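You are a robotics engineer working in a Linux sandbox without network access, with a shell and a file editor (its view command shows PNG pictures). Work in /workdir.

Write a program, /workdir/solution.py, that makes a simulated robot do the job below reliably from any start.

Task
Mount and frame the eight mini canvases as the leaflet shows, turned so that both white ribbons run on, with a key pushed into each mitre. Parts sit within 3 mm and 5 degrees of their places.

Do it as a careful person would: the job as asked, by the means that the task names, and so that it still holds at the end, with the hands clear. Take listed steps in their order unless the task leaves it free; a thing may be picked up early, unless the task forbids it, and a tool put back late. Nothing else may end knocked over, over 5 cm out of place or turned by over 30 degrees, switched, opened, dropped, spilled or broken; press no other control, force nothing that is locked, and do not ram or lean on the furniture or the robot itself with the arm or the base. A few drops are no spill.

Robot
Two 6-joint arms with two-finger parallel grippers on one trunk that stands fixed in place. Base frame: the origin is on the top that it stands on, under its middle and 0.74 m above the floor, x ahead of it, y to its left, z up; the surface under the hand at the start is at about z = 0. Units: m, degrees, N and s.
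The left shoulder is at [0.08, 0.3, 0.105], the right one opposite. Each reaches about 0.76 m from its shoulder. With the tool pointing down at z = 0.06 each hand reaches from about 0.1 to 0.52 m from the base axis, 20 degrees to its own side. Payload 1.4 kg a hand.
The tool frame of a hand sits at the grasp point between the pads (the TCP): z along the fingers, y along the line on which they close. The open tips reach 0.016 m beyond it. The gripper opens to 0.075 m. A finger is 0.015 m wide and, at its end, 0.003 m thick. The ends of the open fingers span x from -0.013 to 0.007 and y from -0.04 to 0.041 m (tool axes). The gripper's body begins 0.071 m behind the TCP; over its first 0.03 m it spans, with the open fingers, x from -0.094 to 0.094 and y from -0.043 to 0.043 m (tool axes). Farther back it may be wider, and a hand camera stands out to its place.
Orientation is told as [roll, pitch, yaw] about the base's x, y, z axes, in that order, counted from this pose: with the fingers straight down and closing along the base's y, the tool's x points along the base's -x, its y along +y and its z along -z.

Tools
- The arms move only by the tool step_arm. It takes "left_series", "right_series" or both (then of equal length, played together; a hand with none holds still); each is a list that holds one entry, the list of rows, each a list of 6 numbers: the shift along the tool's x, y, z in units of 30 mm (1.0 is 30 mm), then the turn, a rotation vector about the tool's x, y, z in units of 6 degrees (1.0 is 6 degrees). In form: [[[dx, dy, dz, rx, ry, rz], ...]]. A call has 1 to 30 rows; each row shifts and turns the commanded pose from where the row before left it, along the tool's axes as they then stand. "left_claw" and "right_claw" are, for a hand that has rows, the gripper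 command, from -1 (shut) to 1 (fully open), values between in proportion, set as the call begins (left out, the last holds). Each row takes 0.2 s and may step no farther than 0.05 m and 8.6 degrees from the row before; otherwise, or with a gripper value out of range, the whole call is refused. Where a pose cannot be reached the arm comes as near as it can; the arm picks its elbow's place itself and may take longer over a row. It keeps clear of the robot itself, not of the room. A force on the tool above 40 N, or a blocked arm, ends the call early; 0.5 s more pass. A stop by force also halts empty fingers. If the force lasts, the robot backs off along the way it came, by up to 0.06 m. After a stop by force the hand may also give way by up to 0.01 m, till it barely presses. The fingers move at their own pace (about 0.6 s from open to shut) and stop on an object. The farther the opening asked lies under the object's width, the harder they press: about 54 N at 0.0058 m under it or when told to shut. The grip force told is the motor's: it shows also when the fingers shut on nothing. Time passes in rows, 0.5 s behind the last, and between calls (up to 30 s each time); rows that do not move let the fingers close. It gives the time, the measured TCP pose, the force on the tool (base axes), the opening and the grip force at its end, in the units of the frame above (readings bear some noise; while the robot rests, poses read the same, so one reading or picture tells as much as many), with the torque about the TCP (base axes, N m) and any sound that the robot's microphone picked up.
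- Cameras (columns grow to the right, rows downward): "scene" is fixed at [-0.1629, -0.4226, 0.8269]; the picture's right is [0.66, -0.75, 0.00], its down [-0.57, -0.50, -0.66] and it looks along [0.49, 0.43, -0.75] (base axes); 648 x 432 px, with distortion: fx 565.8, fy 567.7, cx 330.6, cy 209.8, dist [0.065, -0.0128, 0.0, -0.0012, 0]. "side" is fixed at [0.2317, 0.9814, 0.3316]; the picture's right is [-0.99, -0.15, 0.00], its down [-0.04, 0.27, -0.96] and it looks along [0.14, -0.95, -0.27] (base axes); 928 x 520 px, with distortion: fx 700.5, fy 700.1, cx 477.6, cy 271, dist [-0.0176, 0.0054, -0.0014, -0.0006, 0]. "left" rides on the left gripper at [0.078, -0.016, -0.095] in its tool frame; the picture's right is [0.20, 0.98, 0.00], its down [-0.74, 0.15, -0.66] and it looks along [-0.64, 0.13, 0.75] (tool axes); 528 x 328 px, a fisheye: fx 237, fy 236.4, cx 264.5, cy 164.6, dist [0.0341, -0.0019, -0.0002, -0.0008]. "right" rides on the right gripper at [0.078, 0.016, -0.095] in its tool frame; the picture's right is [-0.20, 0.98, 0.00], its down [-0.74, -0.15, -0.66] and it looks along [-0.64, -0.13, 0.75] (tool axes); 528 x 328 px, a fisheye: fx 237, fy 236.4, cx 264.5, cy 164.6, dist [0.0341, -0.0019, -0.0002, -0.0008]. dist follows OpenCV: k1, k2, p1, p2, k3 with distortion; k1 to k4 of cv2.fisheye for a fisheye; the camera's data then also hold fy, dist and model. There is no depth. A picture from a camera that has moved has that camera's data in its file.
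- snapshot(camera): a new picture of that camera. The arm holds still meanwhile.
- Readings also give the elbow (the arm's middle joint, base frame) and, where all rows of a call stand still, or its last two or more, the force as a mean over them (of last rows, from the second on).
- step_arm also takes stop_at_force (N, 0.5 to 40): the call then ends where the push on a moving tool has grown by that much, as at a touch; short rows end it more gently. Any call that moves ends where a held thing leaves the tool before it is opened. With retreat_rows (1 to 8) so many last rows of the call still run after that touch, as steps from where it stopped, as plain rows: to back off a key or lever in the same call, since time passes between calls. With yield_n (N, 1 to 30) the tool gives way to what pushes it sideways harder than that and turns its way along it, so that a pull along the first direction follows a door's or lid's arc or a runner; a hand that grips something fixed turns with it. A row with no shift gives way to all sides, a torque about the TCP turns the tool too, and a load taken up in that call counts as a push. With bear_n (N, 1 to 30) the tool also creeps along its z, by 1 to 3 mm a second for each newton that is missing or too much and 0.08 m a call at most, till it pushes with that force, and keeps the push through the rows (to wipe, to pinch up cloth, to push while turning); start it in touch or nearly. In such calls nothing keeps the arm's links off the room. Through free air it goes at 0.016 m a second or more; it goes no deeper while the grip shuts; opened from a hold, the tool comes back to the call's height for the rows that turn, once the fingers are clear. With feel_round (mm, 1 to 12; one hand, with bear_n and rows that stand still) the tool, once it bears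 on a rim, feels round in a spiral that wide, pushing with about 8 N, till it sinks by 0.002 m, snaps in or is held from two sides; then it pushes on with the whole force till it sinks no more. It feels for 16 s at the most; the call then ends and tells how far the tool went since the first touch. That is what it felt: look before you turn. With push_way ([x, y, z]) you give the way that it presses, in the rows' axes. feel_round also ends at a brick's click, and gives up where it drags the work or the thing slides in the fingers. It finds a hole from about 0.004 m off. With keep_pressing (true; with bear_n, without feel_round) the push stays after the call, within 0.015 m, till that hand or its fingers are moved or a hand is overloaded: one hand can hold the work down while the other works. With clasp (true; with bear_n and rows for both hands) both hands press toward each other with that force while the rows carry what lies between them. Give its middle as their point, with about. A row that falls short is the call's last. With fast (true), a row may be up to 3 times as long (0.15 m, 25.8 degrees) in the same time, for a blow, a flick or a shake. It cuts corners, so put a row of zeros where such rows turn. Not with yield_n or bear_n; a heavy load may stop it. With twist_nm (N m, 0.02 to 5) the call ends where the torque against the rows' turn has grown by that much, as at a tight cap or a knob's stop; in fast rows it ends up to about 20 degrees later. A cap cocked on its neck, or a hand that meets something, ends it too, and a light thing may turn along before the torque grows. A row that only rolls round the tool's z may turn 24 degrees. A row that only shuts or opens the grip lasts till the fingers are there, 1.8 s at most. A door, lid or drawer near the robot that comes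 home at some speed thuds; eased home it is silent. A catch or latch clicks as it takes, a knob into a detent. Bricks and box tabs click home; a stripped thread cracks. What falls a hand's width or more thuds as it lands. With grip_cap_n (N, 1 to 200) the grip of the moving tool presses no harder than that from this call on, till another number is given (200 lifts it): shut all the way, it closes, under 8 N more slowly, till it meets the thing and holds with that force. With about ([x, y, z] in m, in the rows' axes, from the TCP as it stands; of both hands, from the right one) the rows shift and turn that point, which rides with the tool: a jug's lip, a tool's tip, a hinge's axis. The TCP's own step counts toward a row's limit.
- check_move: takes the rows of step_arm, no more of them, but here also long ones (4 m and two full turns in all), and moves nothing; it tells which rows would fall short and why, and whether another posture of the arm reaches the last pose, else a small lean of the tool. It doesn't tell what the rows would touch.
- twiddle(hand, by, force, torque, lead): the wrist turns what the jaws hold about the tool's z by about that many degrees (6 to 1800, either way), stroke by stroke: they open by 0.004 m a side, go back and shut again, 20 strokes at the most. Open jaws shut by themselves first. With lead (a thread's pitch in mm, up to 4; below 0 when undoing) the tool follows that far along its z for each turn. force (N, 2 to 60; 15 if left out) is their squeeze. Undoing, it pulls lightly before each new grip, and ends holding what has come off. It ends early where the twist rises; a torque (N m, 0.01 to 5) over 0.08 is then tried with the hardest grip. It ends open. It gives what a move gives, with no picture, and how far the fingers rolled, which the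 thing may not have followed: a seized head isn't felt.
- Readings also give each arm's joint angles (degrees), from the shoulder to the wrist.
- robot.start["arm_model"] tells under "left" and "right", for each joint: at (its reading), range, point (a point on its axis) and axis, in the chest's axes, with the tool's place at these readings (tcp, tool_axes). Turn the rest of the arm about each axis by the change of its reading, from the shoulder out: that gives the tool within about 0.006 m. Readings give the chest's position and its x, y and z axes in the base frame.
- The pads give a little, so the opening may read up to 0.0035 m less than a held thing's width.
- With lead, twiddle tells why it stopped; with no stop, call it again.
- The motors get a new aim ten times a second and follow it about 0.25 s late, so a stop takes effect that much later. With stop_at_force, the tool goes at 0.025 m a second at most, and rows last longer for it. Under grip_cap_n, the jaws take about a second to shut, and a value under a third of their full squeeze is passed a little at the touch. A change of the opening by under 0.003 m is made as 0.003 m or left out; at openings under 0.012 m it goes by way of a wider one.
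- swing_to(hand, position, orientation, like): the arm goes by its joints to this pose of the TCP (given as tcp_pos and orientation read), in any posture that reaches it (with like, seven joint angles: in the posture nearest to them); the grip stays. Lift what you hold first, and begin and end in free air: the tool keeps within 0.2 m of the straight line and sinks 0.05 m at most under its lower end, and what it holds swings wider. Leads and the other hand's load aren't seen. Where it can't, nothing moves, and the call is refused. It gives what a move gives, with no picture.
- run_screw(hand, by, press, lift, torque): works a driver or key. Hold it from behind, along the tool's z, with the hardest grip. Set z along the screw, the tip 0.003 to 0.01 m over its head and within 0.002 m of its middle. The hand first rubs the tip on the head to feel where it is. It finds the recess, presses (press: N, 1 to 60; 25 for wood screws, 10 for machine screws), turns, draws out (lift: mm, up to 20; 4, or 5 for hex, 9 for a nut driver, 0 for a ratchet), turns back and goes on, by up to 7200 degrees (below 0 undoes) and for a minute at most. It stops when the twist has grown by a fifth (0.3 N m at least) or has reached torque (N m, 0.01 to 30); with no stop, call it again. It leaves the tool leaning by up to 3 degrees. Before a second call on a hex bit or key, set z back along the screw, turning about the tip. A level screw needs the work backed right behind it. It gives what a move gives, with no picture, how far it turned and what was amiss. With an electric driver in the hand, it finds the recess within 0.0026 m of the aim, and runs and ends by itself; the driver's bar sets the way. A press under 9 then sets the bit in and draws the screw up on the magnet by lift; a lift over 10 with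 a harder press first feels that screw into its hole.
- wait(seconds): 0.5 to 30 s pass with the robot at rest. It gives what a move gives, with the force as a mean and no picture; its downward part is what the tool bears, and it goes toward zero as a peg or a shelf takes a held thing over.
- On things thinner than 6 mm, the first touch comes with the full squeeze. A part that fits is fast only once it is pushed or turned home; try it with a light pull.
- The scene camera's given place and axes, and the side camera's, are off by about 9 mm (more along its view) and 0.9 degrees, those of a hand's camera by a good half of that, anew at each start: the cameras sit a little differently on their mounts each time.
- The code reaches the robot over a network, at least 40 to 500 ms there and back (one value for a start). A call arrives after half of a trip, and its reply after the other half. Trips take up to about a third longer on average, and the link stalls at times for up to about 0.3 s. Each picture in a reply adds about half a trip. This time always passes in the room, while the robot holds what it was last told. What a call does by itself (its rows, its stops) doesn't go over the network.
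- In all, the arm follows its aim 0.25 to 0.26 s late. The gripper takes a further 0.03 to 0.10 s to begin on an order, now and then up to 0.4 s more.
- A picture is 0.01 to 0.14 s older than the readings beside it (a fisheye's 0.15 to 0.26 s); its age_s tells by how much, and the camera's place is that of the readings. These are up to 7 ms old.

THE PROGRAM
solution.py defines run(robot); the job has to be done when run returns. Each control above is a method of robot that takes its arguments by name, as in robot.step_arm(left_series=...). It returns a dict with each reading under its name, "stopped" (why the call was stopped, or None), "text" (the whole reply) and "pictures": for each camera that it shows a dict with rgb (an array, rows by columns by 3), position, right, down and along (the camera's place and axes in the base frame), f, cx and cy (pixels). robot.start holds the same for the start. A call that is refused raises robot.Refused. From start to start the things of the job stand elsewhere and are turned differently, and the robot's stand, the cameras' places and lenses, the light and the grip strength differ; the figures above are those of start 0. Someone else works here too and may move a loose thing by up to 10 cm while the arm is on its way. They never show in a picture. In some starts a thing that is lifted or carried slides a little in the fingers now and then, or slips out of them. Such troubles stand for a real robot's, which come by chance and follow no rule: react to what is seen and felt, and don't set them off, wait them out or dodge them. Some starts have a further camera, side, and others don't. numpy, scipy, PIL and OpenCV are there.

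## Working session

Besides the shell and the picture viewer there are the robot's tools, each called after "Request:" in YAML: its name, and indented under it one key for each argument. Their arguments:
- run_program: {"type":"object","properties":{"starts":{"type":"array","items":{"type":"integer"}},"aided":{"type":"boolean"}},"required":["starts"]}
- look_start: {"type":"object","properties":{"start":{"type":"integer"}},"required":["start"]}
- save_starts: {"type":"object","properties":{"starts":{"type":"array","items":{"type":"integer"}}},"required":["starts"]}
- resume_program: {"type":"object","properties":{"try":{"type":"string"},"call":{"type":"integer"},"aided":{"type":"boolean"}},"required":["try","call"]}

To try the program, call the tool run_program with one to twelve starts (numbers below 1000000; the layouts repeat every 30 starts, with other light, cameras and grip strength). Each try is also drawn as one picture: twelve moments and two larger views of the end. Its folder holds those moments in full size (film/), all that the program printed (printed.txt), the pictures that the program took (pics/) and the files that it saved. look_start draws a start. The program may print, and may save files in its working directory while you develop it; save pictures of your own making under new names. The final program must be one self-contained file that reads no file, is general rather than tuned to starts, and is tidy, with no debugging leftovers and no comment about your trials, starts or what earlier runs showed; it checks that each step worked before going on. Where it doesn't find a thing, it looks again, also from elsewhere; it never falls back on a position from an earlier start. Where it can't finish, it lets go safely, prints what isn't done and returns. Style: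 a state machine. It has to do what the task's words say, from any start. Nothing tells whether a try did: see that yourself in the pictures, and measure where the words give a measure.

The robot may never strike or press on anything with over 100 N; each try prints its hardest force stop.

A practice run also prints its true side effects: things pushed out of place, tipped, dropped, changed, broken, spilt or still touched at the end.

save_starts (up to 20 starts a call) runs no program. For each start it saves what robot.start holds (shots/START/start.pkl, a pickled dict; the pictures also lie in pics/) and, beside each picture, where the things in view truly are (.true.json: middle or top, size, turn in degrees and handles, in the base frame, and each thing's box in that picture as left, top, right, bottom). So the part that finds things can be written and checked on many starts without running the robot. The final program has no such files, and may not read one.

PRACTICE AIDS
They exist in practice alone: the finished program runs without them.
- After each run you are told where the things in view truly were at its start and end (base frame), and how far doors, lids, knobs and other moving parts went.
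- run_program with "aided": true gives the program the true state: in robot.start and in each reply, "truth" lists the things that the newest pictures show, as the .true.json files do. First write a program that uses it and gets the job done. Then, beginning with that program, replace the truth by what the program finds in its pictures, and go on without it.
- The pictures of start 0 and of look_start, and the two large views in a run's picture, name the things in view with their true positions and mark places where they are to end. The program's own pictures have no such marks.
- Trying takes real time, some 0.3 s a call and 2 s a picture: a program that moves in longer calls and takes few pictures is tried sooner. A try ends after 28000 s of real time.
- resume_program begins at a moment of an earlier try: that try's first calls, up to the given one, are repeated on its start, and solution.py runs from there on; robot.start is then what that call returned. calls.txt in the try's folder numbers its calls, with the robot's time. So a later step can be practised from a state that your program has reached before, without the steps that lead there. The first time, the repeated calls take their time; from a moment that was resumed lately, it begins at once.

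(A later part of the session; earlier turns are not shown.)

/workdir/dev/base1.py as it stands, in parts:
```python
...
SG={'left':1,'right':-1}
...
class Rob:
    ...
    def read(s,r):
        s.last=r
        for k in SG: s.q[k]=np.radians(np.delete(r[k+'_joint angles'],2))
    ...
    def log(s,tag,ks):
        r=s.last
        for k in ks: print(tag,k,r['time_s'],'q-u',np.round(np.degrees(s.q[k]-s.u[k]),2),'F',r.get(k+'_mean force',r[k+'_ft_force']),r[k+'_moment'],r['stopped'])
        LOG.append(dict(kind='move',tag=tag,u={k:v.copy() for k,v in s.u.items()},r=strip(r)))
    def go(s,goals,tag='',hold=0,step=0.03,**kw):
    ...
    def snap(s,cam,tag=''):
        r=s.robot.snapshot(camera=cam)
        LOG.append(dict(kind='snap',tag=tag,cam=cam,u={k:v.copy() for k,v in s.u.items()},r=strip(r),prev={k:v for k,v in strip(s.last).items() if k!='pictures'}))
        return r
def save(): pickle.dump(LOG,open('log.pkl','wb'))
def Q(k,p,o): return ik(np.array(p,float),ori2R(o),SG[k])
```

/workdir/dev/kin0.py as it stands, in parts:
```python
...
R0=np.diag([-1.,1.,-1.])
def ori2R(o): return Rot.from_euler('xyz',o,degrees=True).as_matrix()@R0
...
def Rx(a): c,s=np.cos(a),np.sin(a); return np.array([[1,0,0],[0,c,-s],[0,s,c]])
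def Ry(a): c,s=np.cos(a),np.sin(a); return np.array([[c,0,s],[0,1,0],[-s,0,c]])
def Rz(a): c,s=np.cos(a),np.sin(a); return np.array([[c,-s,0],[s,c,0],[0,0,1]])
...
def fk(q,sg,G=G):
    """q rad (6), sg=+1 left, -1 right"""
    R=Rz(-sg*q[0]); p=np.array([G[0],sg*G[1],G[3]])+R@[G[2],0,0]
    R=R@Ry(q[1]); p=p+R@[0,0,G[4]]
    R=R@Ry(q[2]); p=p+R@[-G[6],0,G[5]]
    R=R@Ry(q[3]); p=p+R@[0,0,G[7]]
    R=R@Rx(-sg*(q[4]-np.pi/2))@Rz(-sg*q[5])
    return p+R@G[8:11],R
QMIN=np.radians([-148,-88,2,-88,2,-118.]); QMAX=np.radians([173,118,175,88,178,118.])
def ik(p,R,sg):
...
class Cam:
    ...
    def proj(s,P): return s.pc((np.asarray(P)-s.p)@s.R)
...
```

View /workdir/v/b.png

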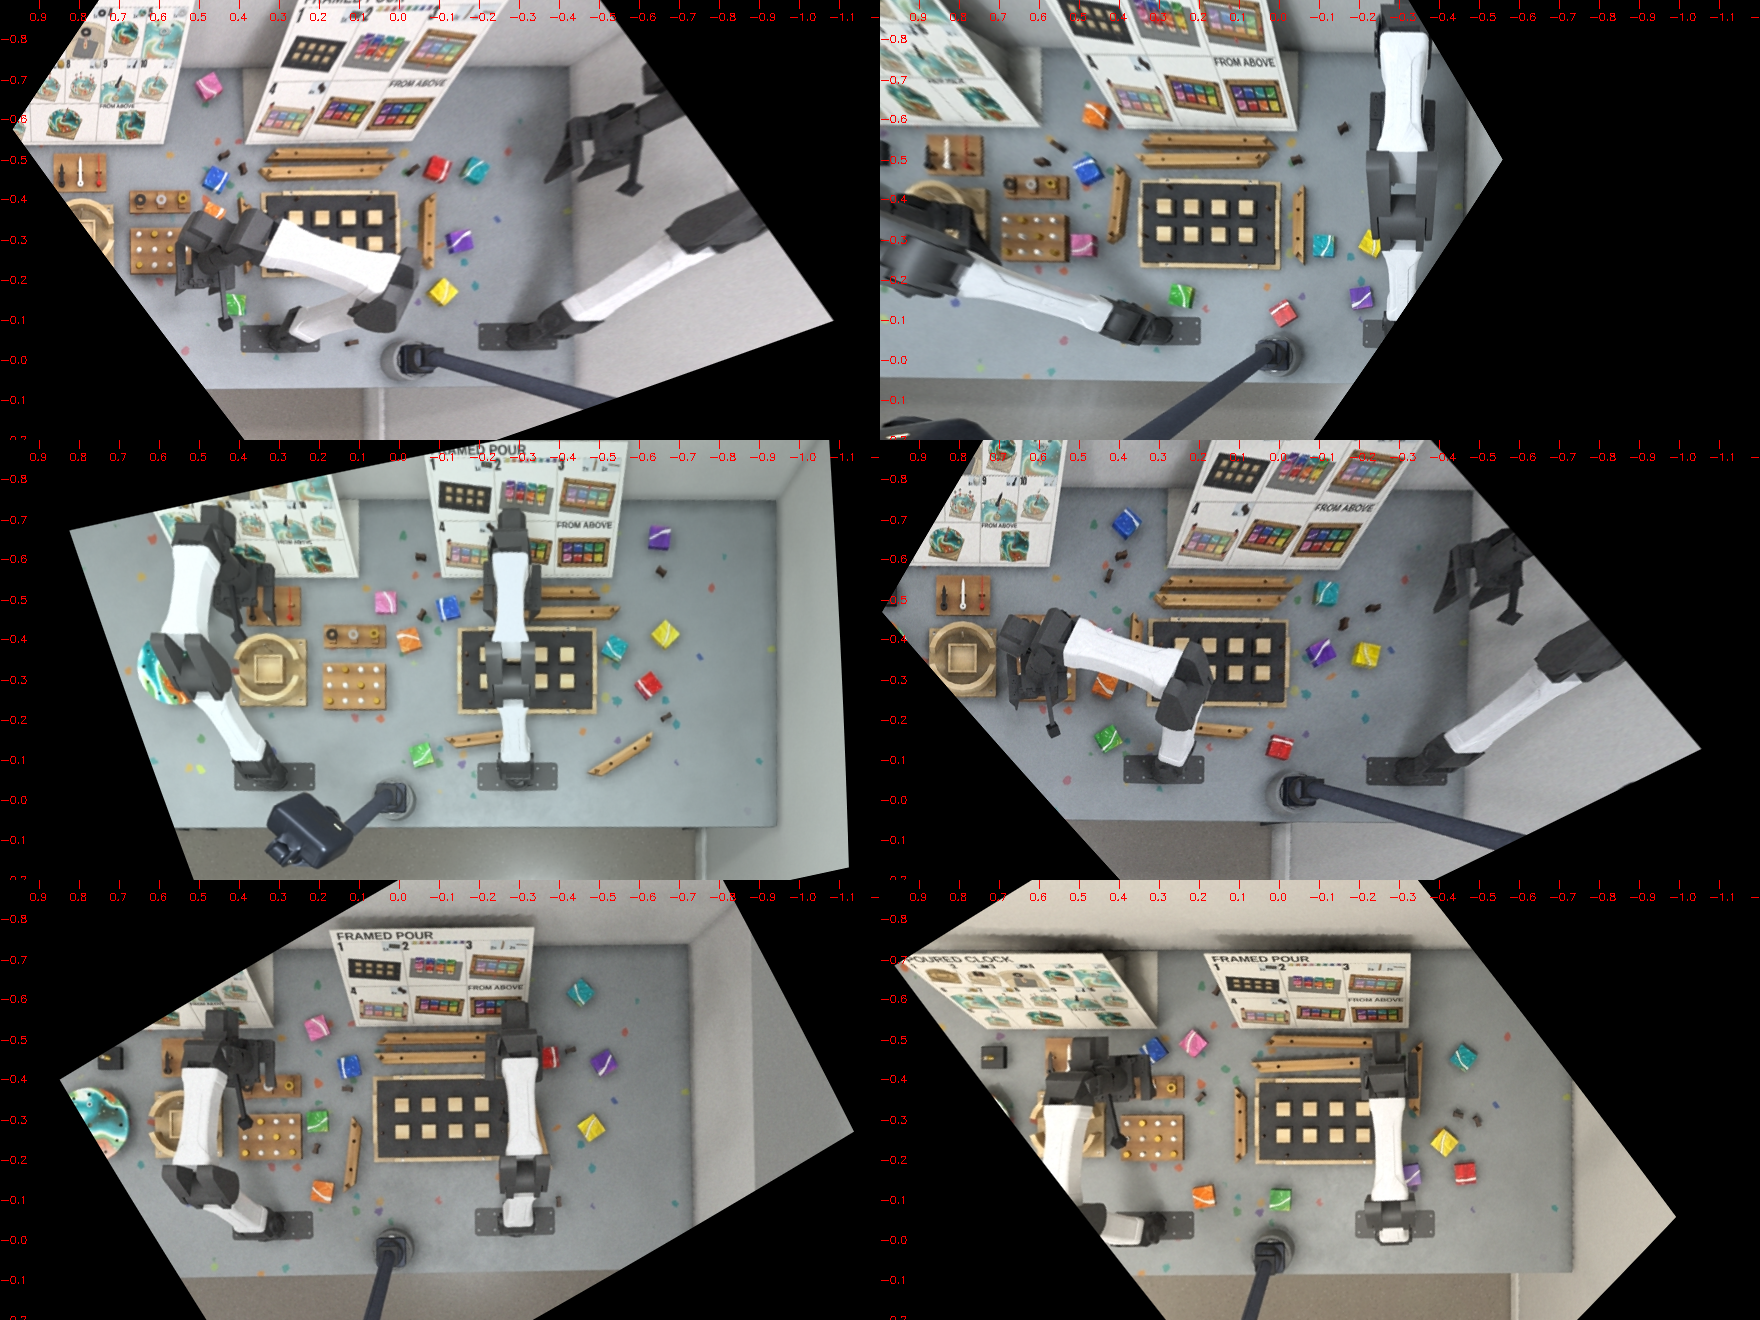

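```bash
cd /workdir
cat > dev/layouts.py <<'E'
import json,glob,numpy as np
def layout(s):
    th={}
    for f in glob.glob(f'/workdir/shots/{s}/pics/*.true.json'):
        for t in json.load(open(f))['things']: th[(t['name'],tuple(t['centre']))]=t
    return [t for k,t in sorted(th.items())]
BY={0:.06,1:-.115,2:-.12,3:.17,4:.055,5:-.32,6:-.02,7:-.32,8:-.12,9:-.02,10:-.02,11:-.32,12:.025,13:-.12,14:-.02,15:-.02,16:.08,17:-.22,18:-.22,19:.025,20:.175,21:.075,22:-.12,23:.125,24:.175,25:.175,26:-.12,27:.025,28:-.02,29:-.32}
if __name__=='__main__':
  for s in range(30):
    o=[]
    for t in layout(s):
        c=np.array(t['centre'][:2]); d=[np.linalg.norm(c-[.06,y]) for y in(.3,-.3)]
        if min(d)>0.52 or min(d)<0.2: o.append('%s %.2f/%.2f'%(t['name'][:4],*d))
    print(s,BY[s],' | '.join(o))
E
python3 dev/layouts.py
```

```text
0 0.06 bow- 0.10/0.54 | gree 0.15/0.46 | red  0.52/0.12
1 -0.115 bow- 0.71/0.12 | oran 0.15/0.48 | teal 0.96/0.59
2 -0.12 gree 0.18/0.44 | pink 0.59/0.73 | purp 0.64/0.11 | yell 0.52/0.13
3 0.17 blue 0.60/0.92 | bow- 0.53/0.88 | gree 0.16/0.74 | shor 0.15/0.49
4 0.055 oran 0.14/0.73 | shor 0.19/0.62
5 -0.32 bow- 0.65/0.08 | bow- 0.44/0.18 | gree 0.51/0.12 | teal 1.06/0.53 | yell 0.76/0.16
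6 -0.02 long 0.56/0.53 | oran 0.15/0.49 | red  0.72/0.19 | shor 0.87/0.54 | yell 0.51/0.14
7 -0.32 bow- 0.74/0.14 | bow- 1.07/0.64 | gree 0.46/0.16 | pink 0.62/0.57 | purp 1.12/0.61 | red  1.03/0.53 | shor 0.67/0.12
8 -0.12 gree 0.20/0.49 | pink 0.56/0.72 | shor 0.66/0.19 | yell 0.74/0.16
9 -0.02 long 0.56/0.54 | oran 0.16/0.59 | purp 0.46/0.15 | shor 0.66/0.19 | teal 0.86/0.55
10 -0.02 bow- 0.18/0.46 | gree 0.16/0.44 | long 0.56/0.53 | oran 0.15/0.53
11 -0.32 bow- 0.61/0.09 | bow- 0.63/0.57 | gree 0.47/0.15 | teal 1.05/0.58
12 0.025 blue 0.18/0.62 | gree 0.13/0.50 | long 0.53/0.56 | yell 0.49/0.16
13 -0.12 bow- 0.61/0.73 | oran 0.15/0.48 | purp 0.65/0.13
14 -0.02 gree 0.16/0.58 | long 0.56/0.53 | shor 0.57/0.18 | yell 0.67/0.15
15 -0.02 blue 0.52/0.77 | bow- 0.63/0.85 | gree 0.20/0.43 | long 0.53/0.55 | oran 0.12/0.66 | purp 0.71/0.19 | yell 0.51/0.13
16 0.08 bow- 0.57/0.93 | gree 0.13/0.68 | pink 0.56/0.86 | purp 0.62/0.11 | red  0.41/0.19 | yell 0.53/0.16
17 -0.22 bow- 0.98/0.57 | purp 0.53/0.11
18 -0.22 blue 0.63/0.73 | bow- 0.62/0.08 | bow- 0.60/0.13 | pink 0.58/0.63 | teal 1.04/0.56
19 0.025 gree 0.19/0.64 | long 0.53/0.56 | oran 0.55/0.81 | red  0.59/0.16 | shor 0.17/0.54 | teal 0.79/0.54
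20 0.175 bow- 0.65/0.53 | gree 0.19/0.77 | pink 0.61/0.95 | yell 0.51/0.19
21 0.075 bow- 0.15/0.50 | bow- 0.75/0.56 | gree 0.16/0.67 | purp 0.51/0.13
22 -0.12 bow- 0.53/0.68 | gree 0.16/0.47 | purp 0.67/0.11 | teal 0.92/0.55
23 0.125 gree 0.14/0.72 | oran 0.12/0.50 | yell 0.55/0.13
24 0.175 bow- 0.17/0.43 | gree 0.15/0.72 | pink 0.65/1.00
25 0.175 gree 0.10/0.55 | oran 0.54/0.91 | purp 0.50/0.13
26 -0.12 bow- 0.54/0.13 | shor 0.20/0.43 | yell 0.47/0.15
27 0.025 blue 0.11/0.54 | bow- 0.78/0.59 | gree 0.11/0.63 | long 0.56/0.53 | pink 0.55/0.82 | red  0.67/0.15 | yell 0.42/0.19
28 -0.02 bow- 0.81/0.53 | gree 0.13/0.53 | long 0.54/0.56 | oran 0.18/0.59 | pink 0.56/0.83 | purp 0.70/0.17
29 -0.32 bow- 1.08/0.62 | bow- 0.65/0.59 | purp 1.12/0.68 | shor 0.52/0.12
```

```bash
cd /workdir; sed -i 's/^        for k in ks: print(tag,k,r\[.time_s.\].*$/        for k in ks: print(tag,k,r["time_s"],"q-u",np.round(np.degrees(s.q[k]-s.u[k]),2),"F",r.get(k+"_mean force",r[k+"_ft_force"]),r[k+"_moment"],r["stopped"],file=OUT,flush=True)/; s/^LOG=\[\]/LOG=[]; OUT=open("out.txt","w")/' dev/base1.py
cat > dev/rough.py <<'E'
SPH=np.array([[0,.04,.012,.006],[0,-.04,.012,.006],[-.05,.06,-.05,.03],[-.05,-.06,-.05,.03],[-.044,0,-.11,.075],[.085,0,-.1,.035],[-.044,0,-.1663,.06]])
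def spheres(u,sg):
    p,R=fk(u,sg); S=[(p+R@s[:3],s[3]) for s in SPH]
    A=Rz(-sg*u[0]); sh=np.array([.06,.3*sg,.105])+A@[.02,0,0]; el=sh+A@Ry(u[1])@[0,0,.264]; w=el+A@Ry(u[1]+u[2])@[-.06,0,.245]
    return S+[(el,.06),(w,.06)]
def clear(u,sg,bx,by,zmin=.055):
    if u is None or (u<QMIN+.06).any() or (u>QMAX-.06).any() or u[2]<np.radians(30): return False
    for i,(c,r) in enumerate(spheres(u,sg)):
        if c[2]-r<zmin or c[1]-r<by-.58: return False
        if (c[0]-bx-.24)*.82-c[2]*.57>-r-.025 or c[0]+r>bx+.39: return False
        if c[0]-r<.09 and abs(c[1])<r+.09: return False
        if i<7 and np.hypot(c[0]-.06,c[1]-.3*sg)<r+.075: return False
        if np.hypot(c[0]-.06,c[1]+.3*sg)<r+.25: return False
    return True
def pathok(a,b,sg,bx,by,**k): return all(clear(a+(b-a)*t,sg,bx,by,**k) for t in np.linspace(0.1,1,12))
E
cat dev/kin0.py dev/base1.py dev/rough.py > solution.py; cat >> solution.py <<'E'
ST={-0.1629:(.32,.06),-0.0198:(.32,-.02),-0.055:(.32,.175),-0.2042:(.32,-.32),0.2777:(.32,-.12),-0.2856:(.32,.025)}
def run(robot):
    try:
        B=Rob(robot); bx,by=ST[round(float(robot.start['pictures']['scene']['position'][0]),4)]
        rng=np.random.default_rng(int(by*1000)%977)
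        park={'left':Q('left',[.13,.52,.15],[0,-10,70]),'right':Q('right',[.2,-.46,.15],[0,-10,-50]) if by<.07 else Q('right',[.22,-.3,.15],[0,-10,0])}
        B.go({k:Q(k,[.36,.28*SG[k],.16],[0,-8,0]) for k in SG}) if B.q['left'][0]>-.3 else None
        B.go(park,'park',hold=1)
        for c in(1,.33,-.33,-.68,-1,1):
            B.go(park,'claw',hold=2,claw={k:c for k in SG}); B.snap('left','claw'); B.snap('right','claw')
        B.snap('scene','park'); B.snap('side','park')
        if by==.06:
            for a in(-110,-90,-45,0,45,90,110):
                B.go({'left':Q('left',[.25,.66,.15],[0,0,62])*[1,1,1,1,1,0]+[0,0,0,0,0,np.radians(a-28)] if abs(a-28)<115 else B.u['left']},'show',hold=1,claw={'left':1 if a<=0 else -.33}); B.snap('side','show')
            B.go({'left':park['left']},claw={'left':1})
        for k in SG:
            sg=SG[k]
            if abs(by-.3*sg)>.55: continue
            home=Q(k,[.30,.3*sg,.15],[0,-8,0]); B.go({k:home})
            n=0
            for it in range(40000):
                p=[rng.uniform(.12,.52),by+rng.uniform(-.36,.36),rng.uniform(.075,.2)]
                R=Rz(rng.uniform(-np.pi,np.pi))@Ry(np.radians(rng.uniform(-30,15)))@Rx(np.radians(rng.normal(0,6)))@R0
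                u=ik(np.array(p),R,sg)
                if not clear(u,sg,bx,by) or np.abs(u-B.u[k]).max()>1.5: continue
                c=Cam(robot.start['pictures'][k]); p0,Ra=np.array(robot.start[k+'_tcp_pos']),ori2R(robot.start[k+'_orientation'])
                c.p=np.array(p)+R@Ra.T@(c.p-p0); c.R=R@Ra.T@c.R
                uv=c.proj(np.array([[bx+i*.031,by+j*.031,.03] for i in(-1,1) for j in(-3,-1,1,3)]))
                if ((uv[:,1]>15)&(uv[:,1]<150)&(abs(uv[:,0]-264)<200)).sum()<6: continue
                if not pathok(B.u[k],u,sg,bx,by): continue
                B.go({k:u},'view',hold=2); B.snap(k,'view'); n+=1
                if n>=26 and pathok(u,home,sg,bx,by): break
            B.go({k:home}); B.go({k:park[k]})
    finally:
        save()
E
python3 - <<'E'
exec(open('/workdir/solution.py').read().replace('open("out.txt","w")','None'))
for k,u in {'left':Q('left',[.13,.52,.15],[0,-10,70]),'right':Q('right',[.2,-.46,.15],[0,-10,-50]),'r2':Q('right',[.22,-.3,.15],[0,-10,0]),'s':Q('left',[.25,.66,.15],[0,0,62]),'h':Q('left',[.3,.3,.15],[0,-8,0]),'h2':Q('left',[.36,.28,.16],[0,-8,0])}.items(): print(k,np.degrees(u).round())
E
```

```text
left [-72.  -8. 106.  73.  90.  -2.]
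right [-49. -12. 109.  73.  90.   1.]
r2 [  0. -24. 117.  77.  90.   0.]AttributeError: 'NoneType' object has no attribute 'degrees'

The above exception was the direct cause of the following exception:

Traceback (most recent call last):
  File "<stdin>", line 2, in <module>
TypeError: loop of ufunc does not support argument 0 of type NoneType which has no callable degrees method
```

```bash
cd /workdir; sed -i 's/\[.25,.66,.15\]/[.235,.63,.13]/' solution.py; python3 - <<'E'
exec(open('/workdir/solution.py').read().replace('open("out.txt","w")','None'))
for k,u in {'s':Q('left',[.235,.63,.13],[0,0,62]),'h':Q('left',[.3,.3,.15],[0,-8,0]),'h2':Q('left',[.36,.28,.16],[0,-8,0])}.items(): print(k,np.degrees(u).round())
E
```

```text
s [-62.  35.  58.  87.  90.  -0.]
h [ -0.  -5. 102.  74.  90.  -0.]
h2 [ 4.  9. 86. 77. 90.  4.]
```

Request:
run_program:
  starts: [0,15,25,29,1,12]

```text
start 0: the program ran to its end; ended at 257 s after 147 calls; force stops 0; side effects: none; picture: runs/006_start0/film.png
truly, at the start (base frame, m): long frame bar middle [0.466, 0.063, 0.01], turned -87.0 degrees; long frame bar middle [0.517, 0.075, 0.01], turned 90.0 degrees; short frame bar middle [0.299, 0.274, 0.01], turned 179.0 degrees; short frame bar middle [0.347, -0.147, 0.01], turned 11.0 degrees; bow-tie key middle [0.135, 0.239, 0.009], turned 74.0 degrees; bow-tie key middle [0.315, -0.219, 0.009], turned 162.0 degrees; bow-tie key middle [0.341, 0.359, 0.009], turned -68.0 degrees; bow-tie key middle [0.389, -0.239, 0.009], turned -100.0 degrees; purple mini canvas middle [0.103, -0.103, 0.008], turned -1.0 degrees; blue mini canvas middle [0.509, 0.438, 0.008], turned 137.0 degrees; teal mini canvas middle [0.501, -0.318, 0.008], turned 8.0 degrees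; green mini canvas middle [0.106, 0.154, 0.008], turned -177.0 degrees; pink mini canvas middle [0.418, 0.377, 0.008], turned 86.0 degrees; red mini canvas middle [0.14, -0.215, 0.008], turned -164.0 degrees; orange mini canvas middle [0.262, 0.376, 0.008], turned 166.0 degrees; yellow mini canvas middle [0.153, 0.035, 0.008], turned 5.0 degrees
truly, at the end (base frame, m): long frame bar middle [0.466, 0.063, 0.01], turned -87.0 degrees; long frame bar middle [0.517, 0.075, 0.01], turned 90.0 degrees; short frame bar middle [0.299, 0.274, 0.01], turned 179.0 degrees; short frame bar middle [0.347, -0.147, 0.01], turned 11.0 degrees; bow-tie key middle [0.135, 0.239, 0.009], turned 74.0 degrees; bow-tie key middle [0.315, -0.219, 0.009], turned 162.0 degrees; bow-tie key middle [0.341, 0.359, 0.009], turned -68.0 degrees; bow-tie key middle [0.389, -0.239, 0.009], turned -100.0 degrees; purple mini canvas middle [0.103, -0.103, 0.008], turned -1.0 degrees; blue mini canvas middle [0.509, 0.438, 0.008], turned 137.0 degrees; teal mini canvas middle [0.501, -0.318, 0.008], turned 8.0 degrees; green mini canvas middle [0.106, 0.154, 0.008], turned -177.0 degrees; pink mini canvas middle [0.418, 0.377, 0.008], turned 86.0 degrees; red mini canvas middle [0.14, -0.215, 0.008], turned -164.0 degrees; orange mini canvas middle [0.262, 0.376, 0.008], turned 166.0 degrees; yellow mini canvas middle [0.153, 0.035, 0.008], turned 5.0 degrees

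start 15: the program ran to its end; ended at 246 s after 132 calls; force stops 0; side effects: none; picture: runs/006_start15/film.png
truly, at the start (base frame, m): long frame bar middle [0.458, -0.018, 0.01], turned -89.0 degrees; long frame bar middle [0.509, 0.014, 0.01], turned 88.0 degrees; short frame bar middle [0.376, 0.234, 0.01], turned -8.0 degrees; short frame bar middle [0.308, -0.244, 0.01], turned 11.0 degrees; bow-tie key middle [0.69, 0.265, 0.009], turned 158.0 degrees; bow-tie key middle [0.324, -0.424, 0.009], turned -111.0 degrees; bow-tie key middle [0.249, 0.218, 0.009], turned -176.0 degrees; bow-tie key middle [0.407, -0.447, 0.009], turned -120.0 degrees; purple mini canvas middle [0.228, -0.393, 0.008], turned 82.0 degrees; blue mini canvas middle [0.583, 0.266, 0.008], turned -54.0 degrees; teal mini canvas middle [0.495, -0.334, 0.008], turned 114.0 degrees; green mini canvas middle [0.144, 0.119, 0.008], turned -63.0 degrees; pink mini canvas middle [0.495, 0.341, 0.008], turned 135.0 degrees; red mini canvas middle [0.388, -0.339, 0.008], turned 63.0 degrees; orange mini canvas middle [0.171, 0.35, 0.008], turned -78.0 degrees; yellow mini canvas middle [0.155, -0.205, 0.008], turned 71.0 degrees
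truly, at the end (base frame, m): long frame bar middle [0.458, -0.018, 0.01], turned -89.0 degrees; long frame bar middle [0.509, 0.014, 0.01], turned 88.0 degrees; short frame bar middle [0.376, 0.234, 0.01], turned -8.0 degrees; short frame bar middle [0.308, -0.244, 0.01], turned 11.0 degrees; bow-tie key middle [0.69, 0.265, 0.009], turned 158.0 degrees; bow-tie key middle [0.324, -0.424, 0.009], turned -111.0 degrees; bow-tie key middle [0.249, 0.218, 0.009], turned -176.0 degrees; bow-tie key middle [0.407, -0.447, 0.009], turned -120.0 degrees; purple mini canvas middle [0.228, -0.393, 0.008], turned 82.0 degrees; blue mini canvas middle [0.583, 0.266, 0.008], turned -54.0 degrees; teal mini canvas middle [0.495, -0.334, 0.008], turned 114.0 degrees; green mini canvas middle [0.144, 0.119, 0.008], turned -63.0 degrees; pink mini canvas middle [0.495, 0.341, 0.008], turned 135.0 degrees; red mini canvas middle [0.388, -0.339, 0.008], turned 63.0 degrees; orange mini canvas middle [0.171, 0.35, 0.008], turned -78.0 degrees; yellow mini canvas middle [0.155, -0.205, 0.008], turned 71.0 degrees

start 25: the program ran to its end; ended at 243 s after 131 calls; force stops 0; side effects: none; picture: runs/006_start25/film.png
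truly, at the start (base frame, m): long frame bar middle [0.471, 0.191, 0.01], turned -88.0 degrees; long frame bar middle [0.517, 0.175, 0.01], turned 90.0 degrees; short frame bar middle [0.362, 0.393, 0.01], turned -7.0 degrees; short frame bar middle [0.319, -0.044, 0.01], turned -180.0 degrees; bow-tie key middle [0.463, 0.582, 0.009], turned -82.0 degrees; bow-tie key middle [0.478, -0.035, 0.009], turned 106.0 degrees; bow-tie key middle [0.501, 0.542, 0.009], turned 57.0 degrees; bow-tie key middle [0.555, -0.148, 0.009], turned 122.0 degrees; purple mini canvas middle [0.146, -0.197, 0.008], turned -80.0 degrees; blue mini canvas middle [0.444, 0.47, 0.008], turned -63.0 degrees; teal mini canvas middle [0.27, -0.105, 0.008], turned -2.0 degrees; green mini canvas middle [0.144, 0.242, 0.008], turned -11.0 degrees; pink mini canvas middle [0.263, 0.48, 0.008], turned -89.0 degrees; red mini canvas middle [0.106, -0.007, 0.008], turned -57.0 degrees; orange mini canvas middle [0.577, 0.449, 0.008], turned 78.0 degrees; yellow mini canvas middle [0.278, -0.222, 0.008], turned -29.0 degrees
truly, at the end (base frame, m): long frame bar middle [0.471, 0.191, 0.01], turned -88.0 degrees; long frame bar middle [0.517, 0.175, 0.01], turned 90.0 degrees; short frame bar middle [0.362, 0.393, 0.01], turned -7.0 degrees; short frame bar middle [0.319, -0.044, 0.01], turned -180.0 degrees; bow-tie key middle [0.463, 0.582, 0.009], turned -82.0 degrees; bow-tie key middle [0.478, -0.035, 0.009], turned 106.0 degrees; bow-tie key middle [0.501, 0.542, 0.009], turned 57.0 degrees; bow-tie key middle [0.555, -0.148, 0.009], turned 122.0 degrees; purple mini canvas middle [0.146, -0.197, 0.008], turned -80.0 degrees; blue mini canvas middle [0.444, 0.47, 0.008], turned -63.0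 degrees; teal mini canvas middle [0.27, -0.105, 0.008], turned -2.0 degrees; green mini canvas middle [0.144, 0.242, 0.008], turned -11.0 degrees; pink mini canvas middle [0.263, 0.48, 0.008], turned -89.0 degrees; red mini canvas middle [0.106, -0.007, 0.008], turned -57.0 degrees; orange mini canvas middle [0.577, 0.449, 0.008], turned 78.0 degrees; yellow mini canvas middle [0.278, -0.222, 0.008], turned -29.0 degrees

start 29: the program ran to its end; ended at 139 s after 77 calls; force stops 0; side effects: none; picture: runs/006_start29/film.png
truly, at the start (base frame, m): long frame bar middle [0.459, -0.395, 0.01], turned -89.0 degrees; long frame bar middle [0.509, -0.345, 0.01], turned 90.0 degrees; short frame bar middle [0.151, -0.216, 0.01], turned -83.0 degrees; short frame bar middle [0.107, -0.559, 0.01], turned -58.0 degrees; bow-tie key middle [0.457, -0.066, 0.009], turned 150.0 degrees; bow-tie key middle [0.563, -0.656, 0.009], turned 52.0 degrees; bow-tie key middle [0.598, -0.064, 0.009], turned -98.0 degrees; bow-tie key middle [0.205, -0.668, 0.009], turned -57.0 degrees; purple mini canvas middle [0.647, -0.652, 0.008], turned 85.0 degrees; blue mini canvas middle [0.472, -0.131, 0.008], turned 15.0 degrees; teal mini canvas middle [0.373, -0.541, 0.008], turned -119.0 degrees; green mini canvas middle [0.111, -0.065, 0.008], turned -73.0 degrees; pink mini canvas middle [0.486, 0.022, 0.008], turned 0.0 degrees; red mini canvas middle [0.282, -0.624, 0.008], turned 38.0 degrees; orange mini canvas middle [0.393, -0.035, 0.008], turned 108.0 degrees; yellow mini canvas middle [0.407, -0.665, 0.008], turned -45.0 degrees
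truly, at the end (base frame, m): long frame bar middle [0.459, -0.395, 0.01], turned -89.0 degrees; long frame bar middle [0.509, -0.345, 0.01], turned 90.0 degrees; short frame bar middle [0.151, -0.216, 0.01], turned -83.0 degrees; short frame bar middle [0.107, -0.559, 0.01], turned -58.0 degrees; bow-tie key middle [0.457, -0.066, 0.009], turned 150.0 degrees; bow-tie key middle [0.563, -0.656, 0.009], turned 52.0 degrees; bow-tie key middle [0.598, -0.064, 0.009], turned -98.0 degrees; bow-tie key middle [0.205, -0.668, 0.009], turned -57.0 degrees; purple mini canvas middle [0.647, -0.652, 0.008], turned 85.0 degrees; blue mini canvas middle [0.472, -0.131, 0.008], turned 15.0 degrees; teal mini canvas middle [0.373, -0.541, 0.008], turned -119.0 degrees; green mini canvas middle [0.111, -0.065, 0.008], turned -73.0 degrees; pink mini canvas middle [0.486, 0.022, 0.008], turned 0.0 degrees; red mini canvas middle [0.282, -0.624, 0.008], turned 38.0 degrees; orange mini canvas middle [0.393, -0.035, 0.008], turned 108.0 degrees; yellow mini canvas middle [0.407, -0.665, 0.008], turned -45.0 degrees

start 1: the program ran to its end; ended at 232 s after 132 calls; force stops 0; side effects: none; picture: runs/006_start1/film.png
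truly, at the start (base frame, m): long frame bar middle [0.469, -0.117, 0.01], turned -90.0 degrees; long frame bar middle [0.517, -0.125, 0.01], turned 90.0 degrees; short frame bar middle [0.232, 0.097, 0.01], turned -7.0 degrees; short frame bar middle [0.277, -0.358, 0.01], turned -166.0 degrees; bow-tie key middle [0.25, 0.187, 0.009], turned 162.0 degrees; bow-tie key middle [0.108, -0.409, 0.009], turned 6.0 degrees; bow-tie key middle [0.395, 0.109, 0.009], turned 82.0 degrees; bow-tie key middle [0.483, -0.445, 0.009], turned 106.0 degrees; purple mini canvas middle [0.449, -0.527, 0.008], turned -59.0 degrees; blue mini canvas middle [0.45, 0.103, 0.008], turned 13.0 degrees; teal mini canvas middle [0.624, -0.472, 0.008], turned -136.0 degrees; green mini canvas middle [0.316, 0.183, 0.008], turned -88.0 degrees; pink mini canvas middle [0.547, 0.18, 0.008], turned 20.0 degrees; red mini canvas middle [0.465, -0.389, 0.008], turned -175.0 degrees; orange mini canvas middle [0.144, 0.173, 0.008], turned -100.0 degrees; yellow mini canvas middle [0.29, -0.492, 0.008], turned 124.0 degrees
truly, at the end (base frame, m): long frame bar middle [0.469, -0.117, 0.01], turned -90.0 degrees; long frame bar middle [0.517, -0.125, 0.01], turned 90.0 degrees; short frame bar middle [0.232, 0.097, 0.01], turned -7.0 degrees; short frame bar middle [0.277, -0.358, 0.01], turned -166.0 degrees; bow-tie key middle [0.25, 0.187, 0.009], turned 162.0 degrees; bow-tie key middle [0.108, -0.409, 0.009], turned 6.0 degrees; bow-tie key middle [0.395, 0.109, 0.009], turned 82.0 degrees; bow-tie key middle [0.483, -0.445, 0.009], turned 106.0 degrees; purple mini canvas middle [0.449, -0.527, 0.008], turned -59.0 degrees; blue mini canvas middle [0.45, 0.103, 0.008], turned 13.0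 degrees; teal mini canvas middle [0.624, -0.472, 0.008], turned -136.0 degrees; green mini canvas middle [0.316, 0.183, 0.008], turned -88.0 degrees; pink mini canvas middle [0.547, 0.18, 0.008], turned 20.0 degrees; red mini canvas middle [0.465, -0.389, 0.008], turned -175.0 degrees; orange mini canvas middle [0.144, 0.173, 0.008], turned -100.0 degrees; yellow mini canvas middle [0.29, -0.492, 0.008], turned 124.0 degrees

start 12: the program ran to its end; ended at 217 s after 132 calls; force stops 0; side effects: none; picture: runs/006_start12/film.png
truly, at the start (base frame, m): long frame bar middle [0.466, -0.074, 0.01], turned -87.0 degrees; long frame bar middle [0.517, 0.025, 0.01], turned 90.0 degrees; short frame bar middle [0.331, 0.228, 0.01], turned 0.0 degrees; short frame bar middle [0.332, -0.19, 0.01], turned -179.0 degrees; bow-tie key middle [0.367, 0.341, 0.009], turned -12.0 degrees; bow-tie key middle [0.302, -0.288, 0.009], turned 117.0 degrees; bow-tie key middle [0.432, 0.297, 0.009], turned -46.0 degrees; bow-tie key middle [0.403, -0.238, 0.009], turned 169.0 degrees; purple mini canvas middle [0.435, -0.307, 0.008], turned 157.0 degrees; blue mini canvas middle [0.239, 0.291, 0.008], turned -13.0 degrees; teal mini canvas middle [0.569, -0.304, 0.008], turned 17.0 degrees; green mini canvas middle [0.132, 0.192, 0.008], turned -136.0 degrees; pink mini canvas middle [0.511, 0.304, 0.008], turned -170.0 degrees; red mini canvas middle [0.137, -0.097, 0.008], turned -116.0 degrees; orange mini canvas middle [0.485, 0.403, 0.008], turned 110.0 degrees; yellow mini canvas middle [0.165, -0.178, 0.008], turned 100.0 degrees
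truly, at the end (base frame, m): long frame bar middle [0.466, -0.074, 0.01], turned -87.0 degrees; long frame bar middle [0.517, 0.025, 0.01], turned 90.0 degrees; short frame bar middle [0.331, 0.228, 0.01], turned 0.0 degrees; short frame bar middle [0.332, -0.19, 0.01], turned -179.0 degrees; bow-tie key middle [0.367, 0.341, 0.009], turned -12.0 degrees; bow-tie key middle [0.302, -0.288, 0.009], turned 117.0 degrees; bow-tie key middle [0.432, 0.297, 0.009], turned -46.0 degrees; bow-tie key middle [0.403, -0.238, 0.009], turned 169.0 degrees; purple mini canvas middle [0.435, -0.307, 0.008], turned 157.0 degrees; blue mini canvas middle [0.239, 0.291, 0.008], turned -13.0 degrees; teal mini canvas middle [0.569, -0.304, 0.008], turned 17.0 degrees; green mini canvas middle [0.132, 0.192, 0.008], turned -136.0 degrees; pink mini canvas middle [0.511, 0.304, 0.008], turned -170.0 degrees; red mini canvas middle [0.137, -0.097, 0.008], turned -116.0 degrees; orange mini canvas middle [0.485, 0.403, 0.008], turned 110.0 degrees; yellow mini canvas middle [0.165, -0.178, 0.008], turned 100.0 degrees
```

```bash
cd /workdir; df -h . | tail -1
python3 - <<'E'
import pickle,cv2,numpy as np
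L=pickle.load(open('runs/006_start0/log.pkl','rb'))
S=[e for e in L if e['tag']=='show' and e['kind']=='snap']
import sys; sys.path.insert(0,'dev')
from kin0 import *
ims=[]
for e in S:
    c=Cam(e['r']['pictures']['side']); print(e['prev']['left_orientation'],e['prev']['left_tcp_pos'])
    im=c.rgb[:,130:800]; ims.append((255*(im/255.)**.6).astype(np.uint8))
cv2.imwrite('v/a.png',np.vstack([np.hstack(ims[1:4]),np.hstack(ims[4:7])])[...,::-1])
E
```

```text
/dev/vda        252G  2.0G   80G   3% /
[0.6, -8.5, 70.1] [0.1293, 0.5187, 0.1501]
[0.6, -8.5, 70.2] [0.1293, 0.5187, 0.15]
[1.7, 0.1, -9.5] [0.2082, 0.678, 0.1337]
[1.3, -1.0, 33.5] [0.2157, 0.6471, 0.1338]
[0.1, -1.6, 78.5] [0.244, 0.6287, 0.1335]
[-1.2, -1.2, 123.3] [0.2774, 0.6351, 0.134]
[-1.3, -0.7, 143.5] [0.2882, 0.6445, 0.134]
```

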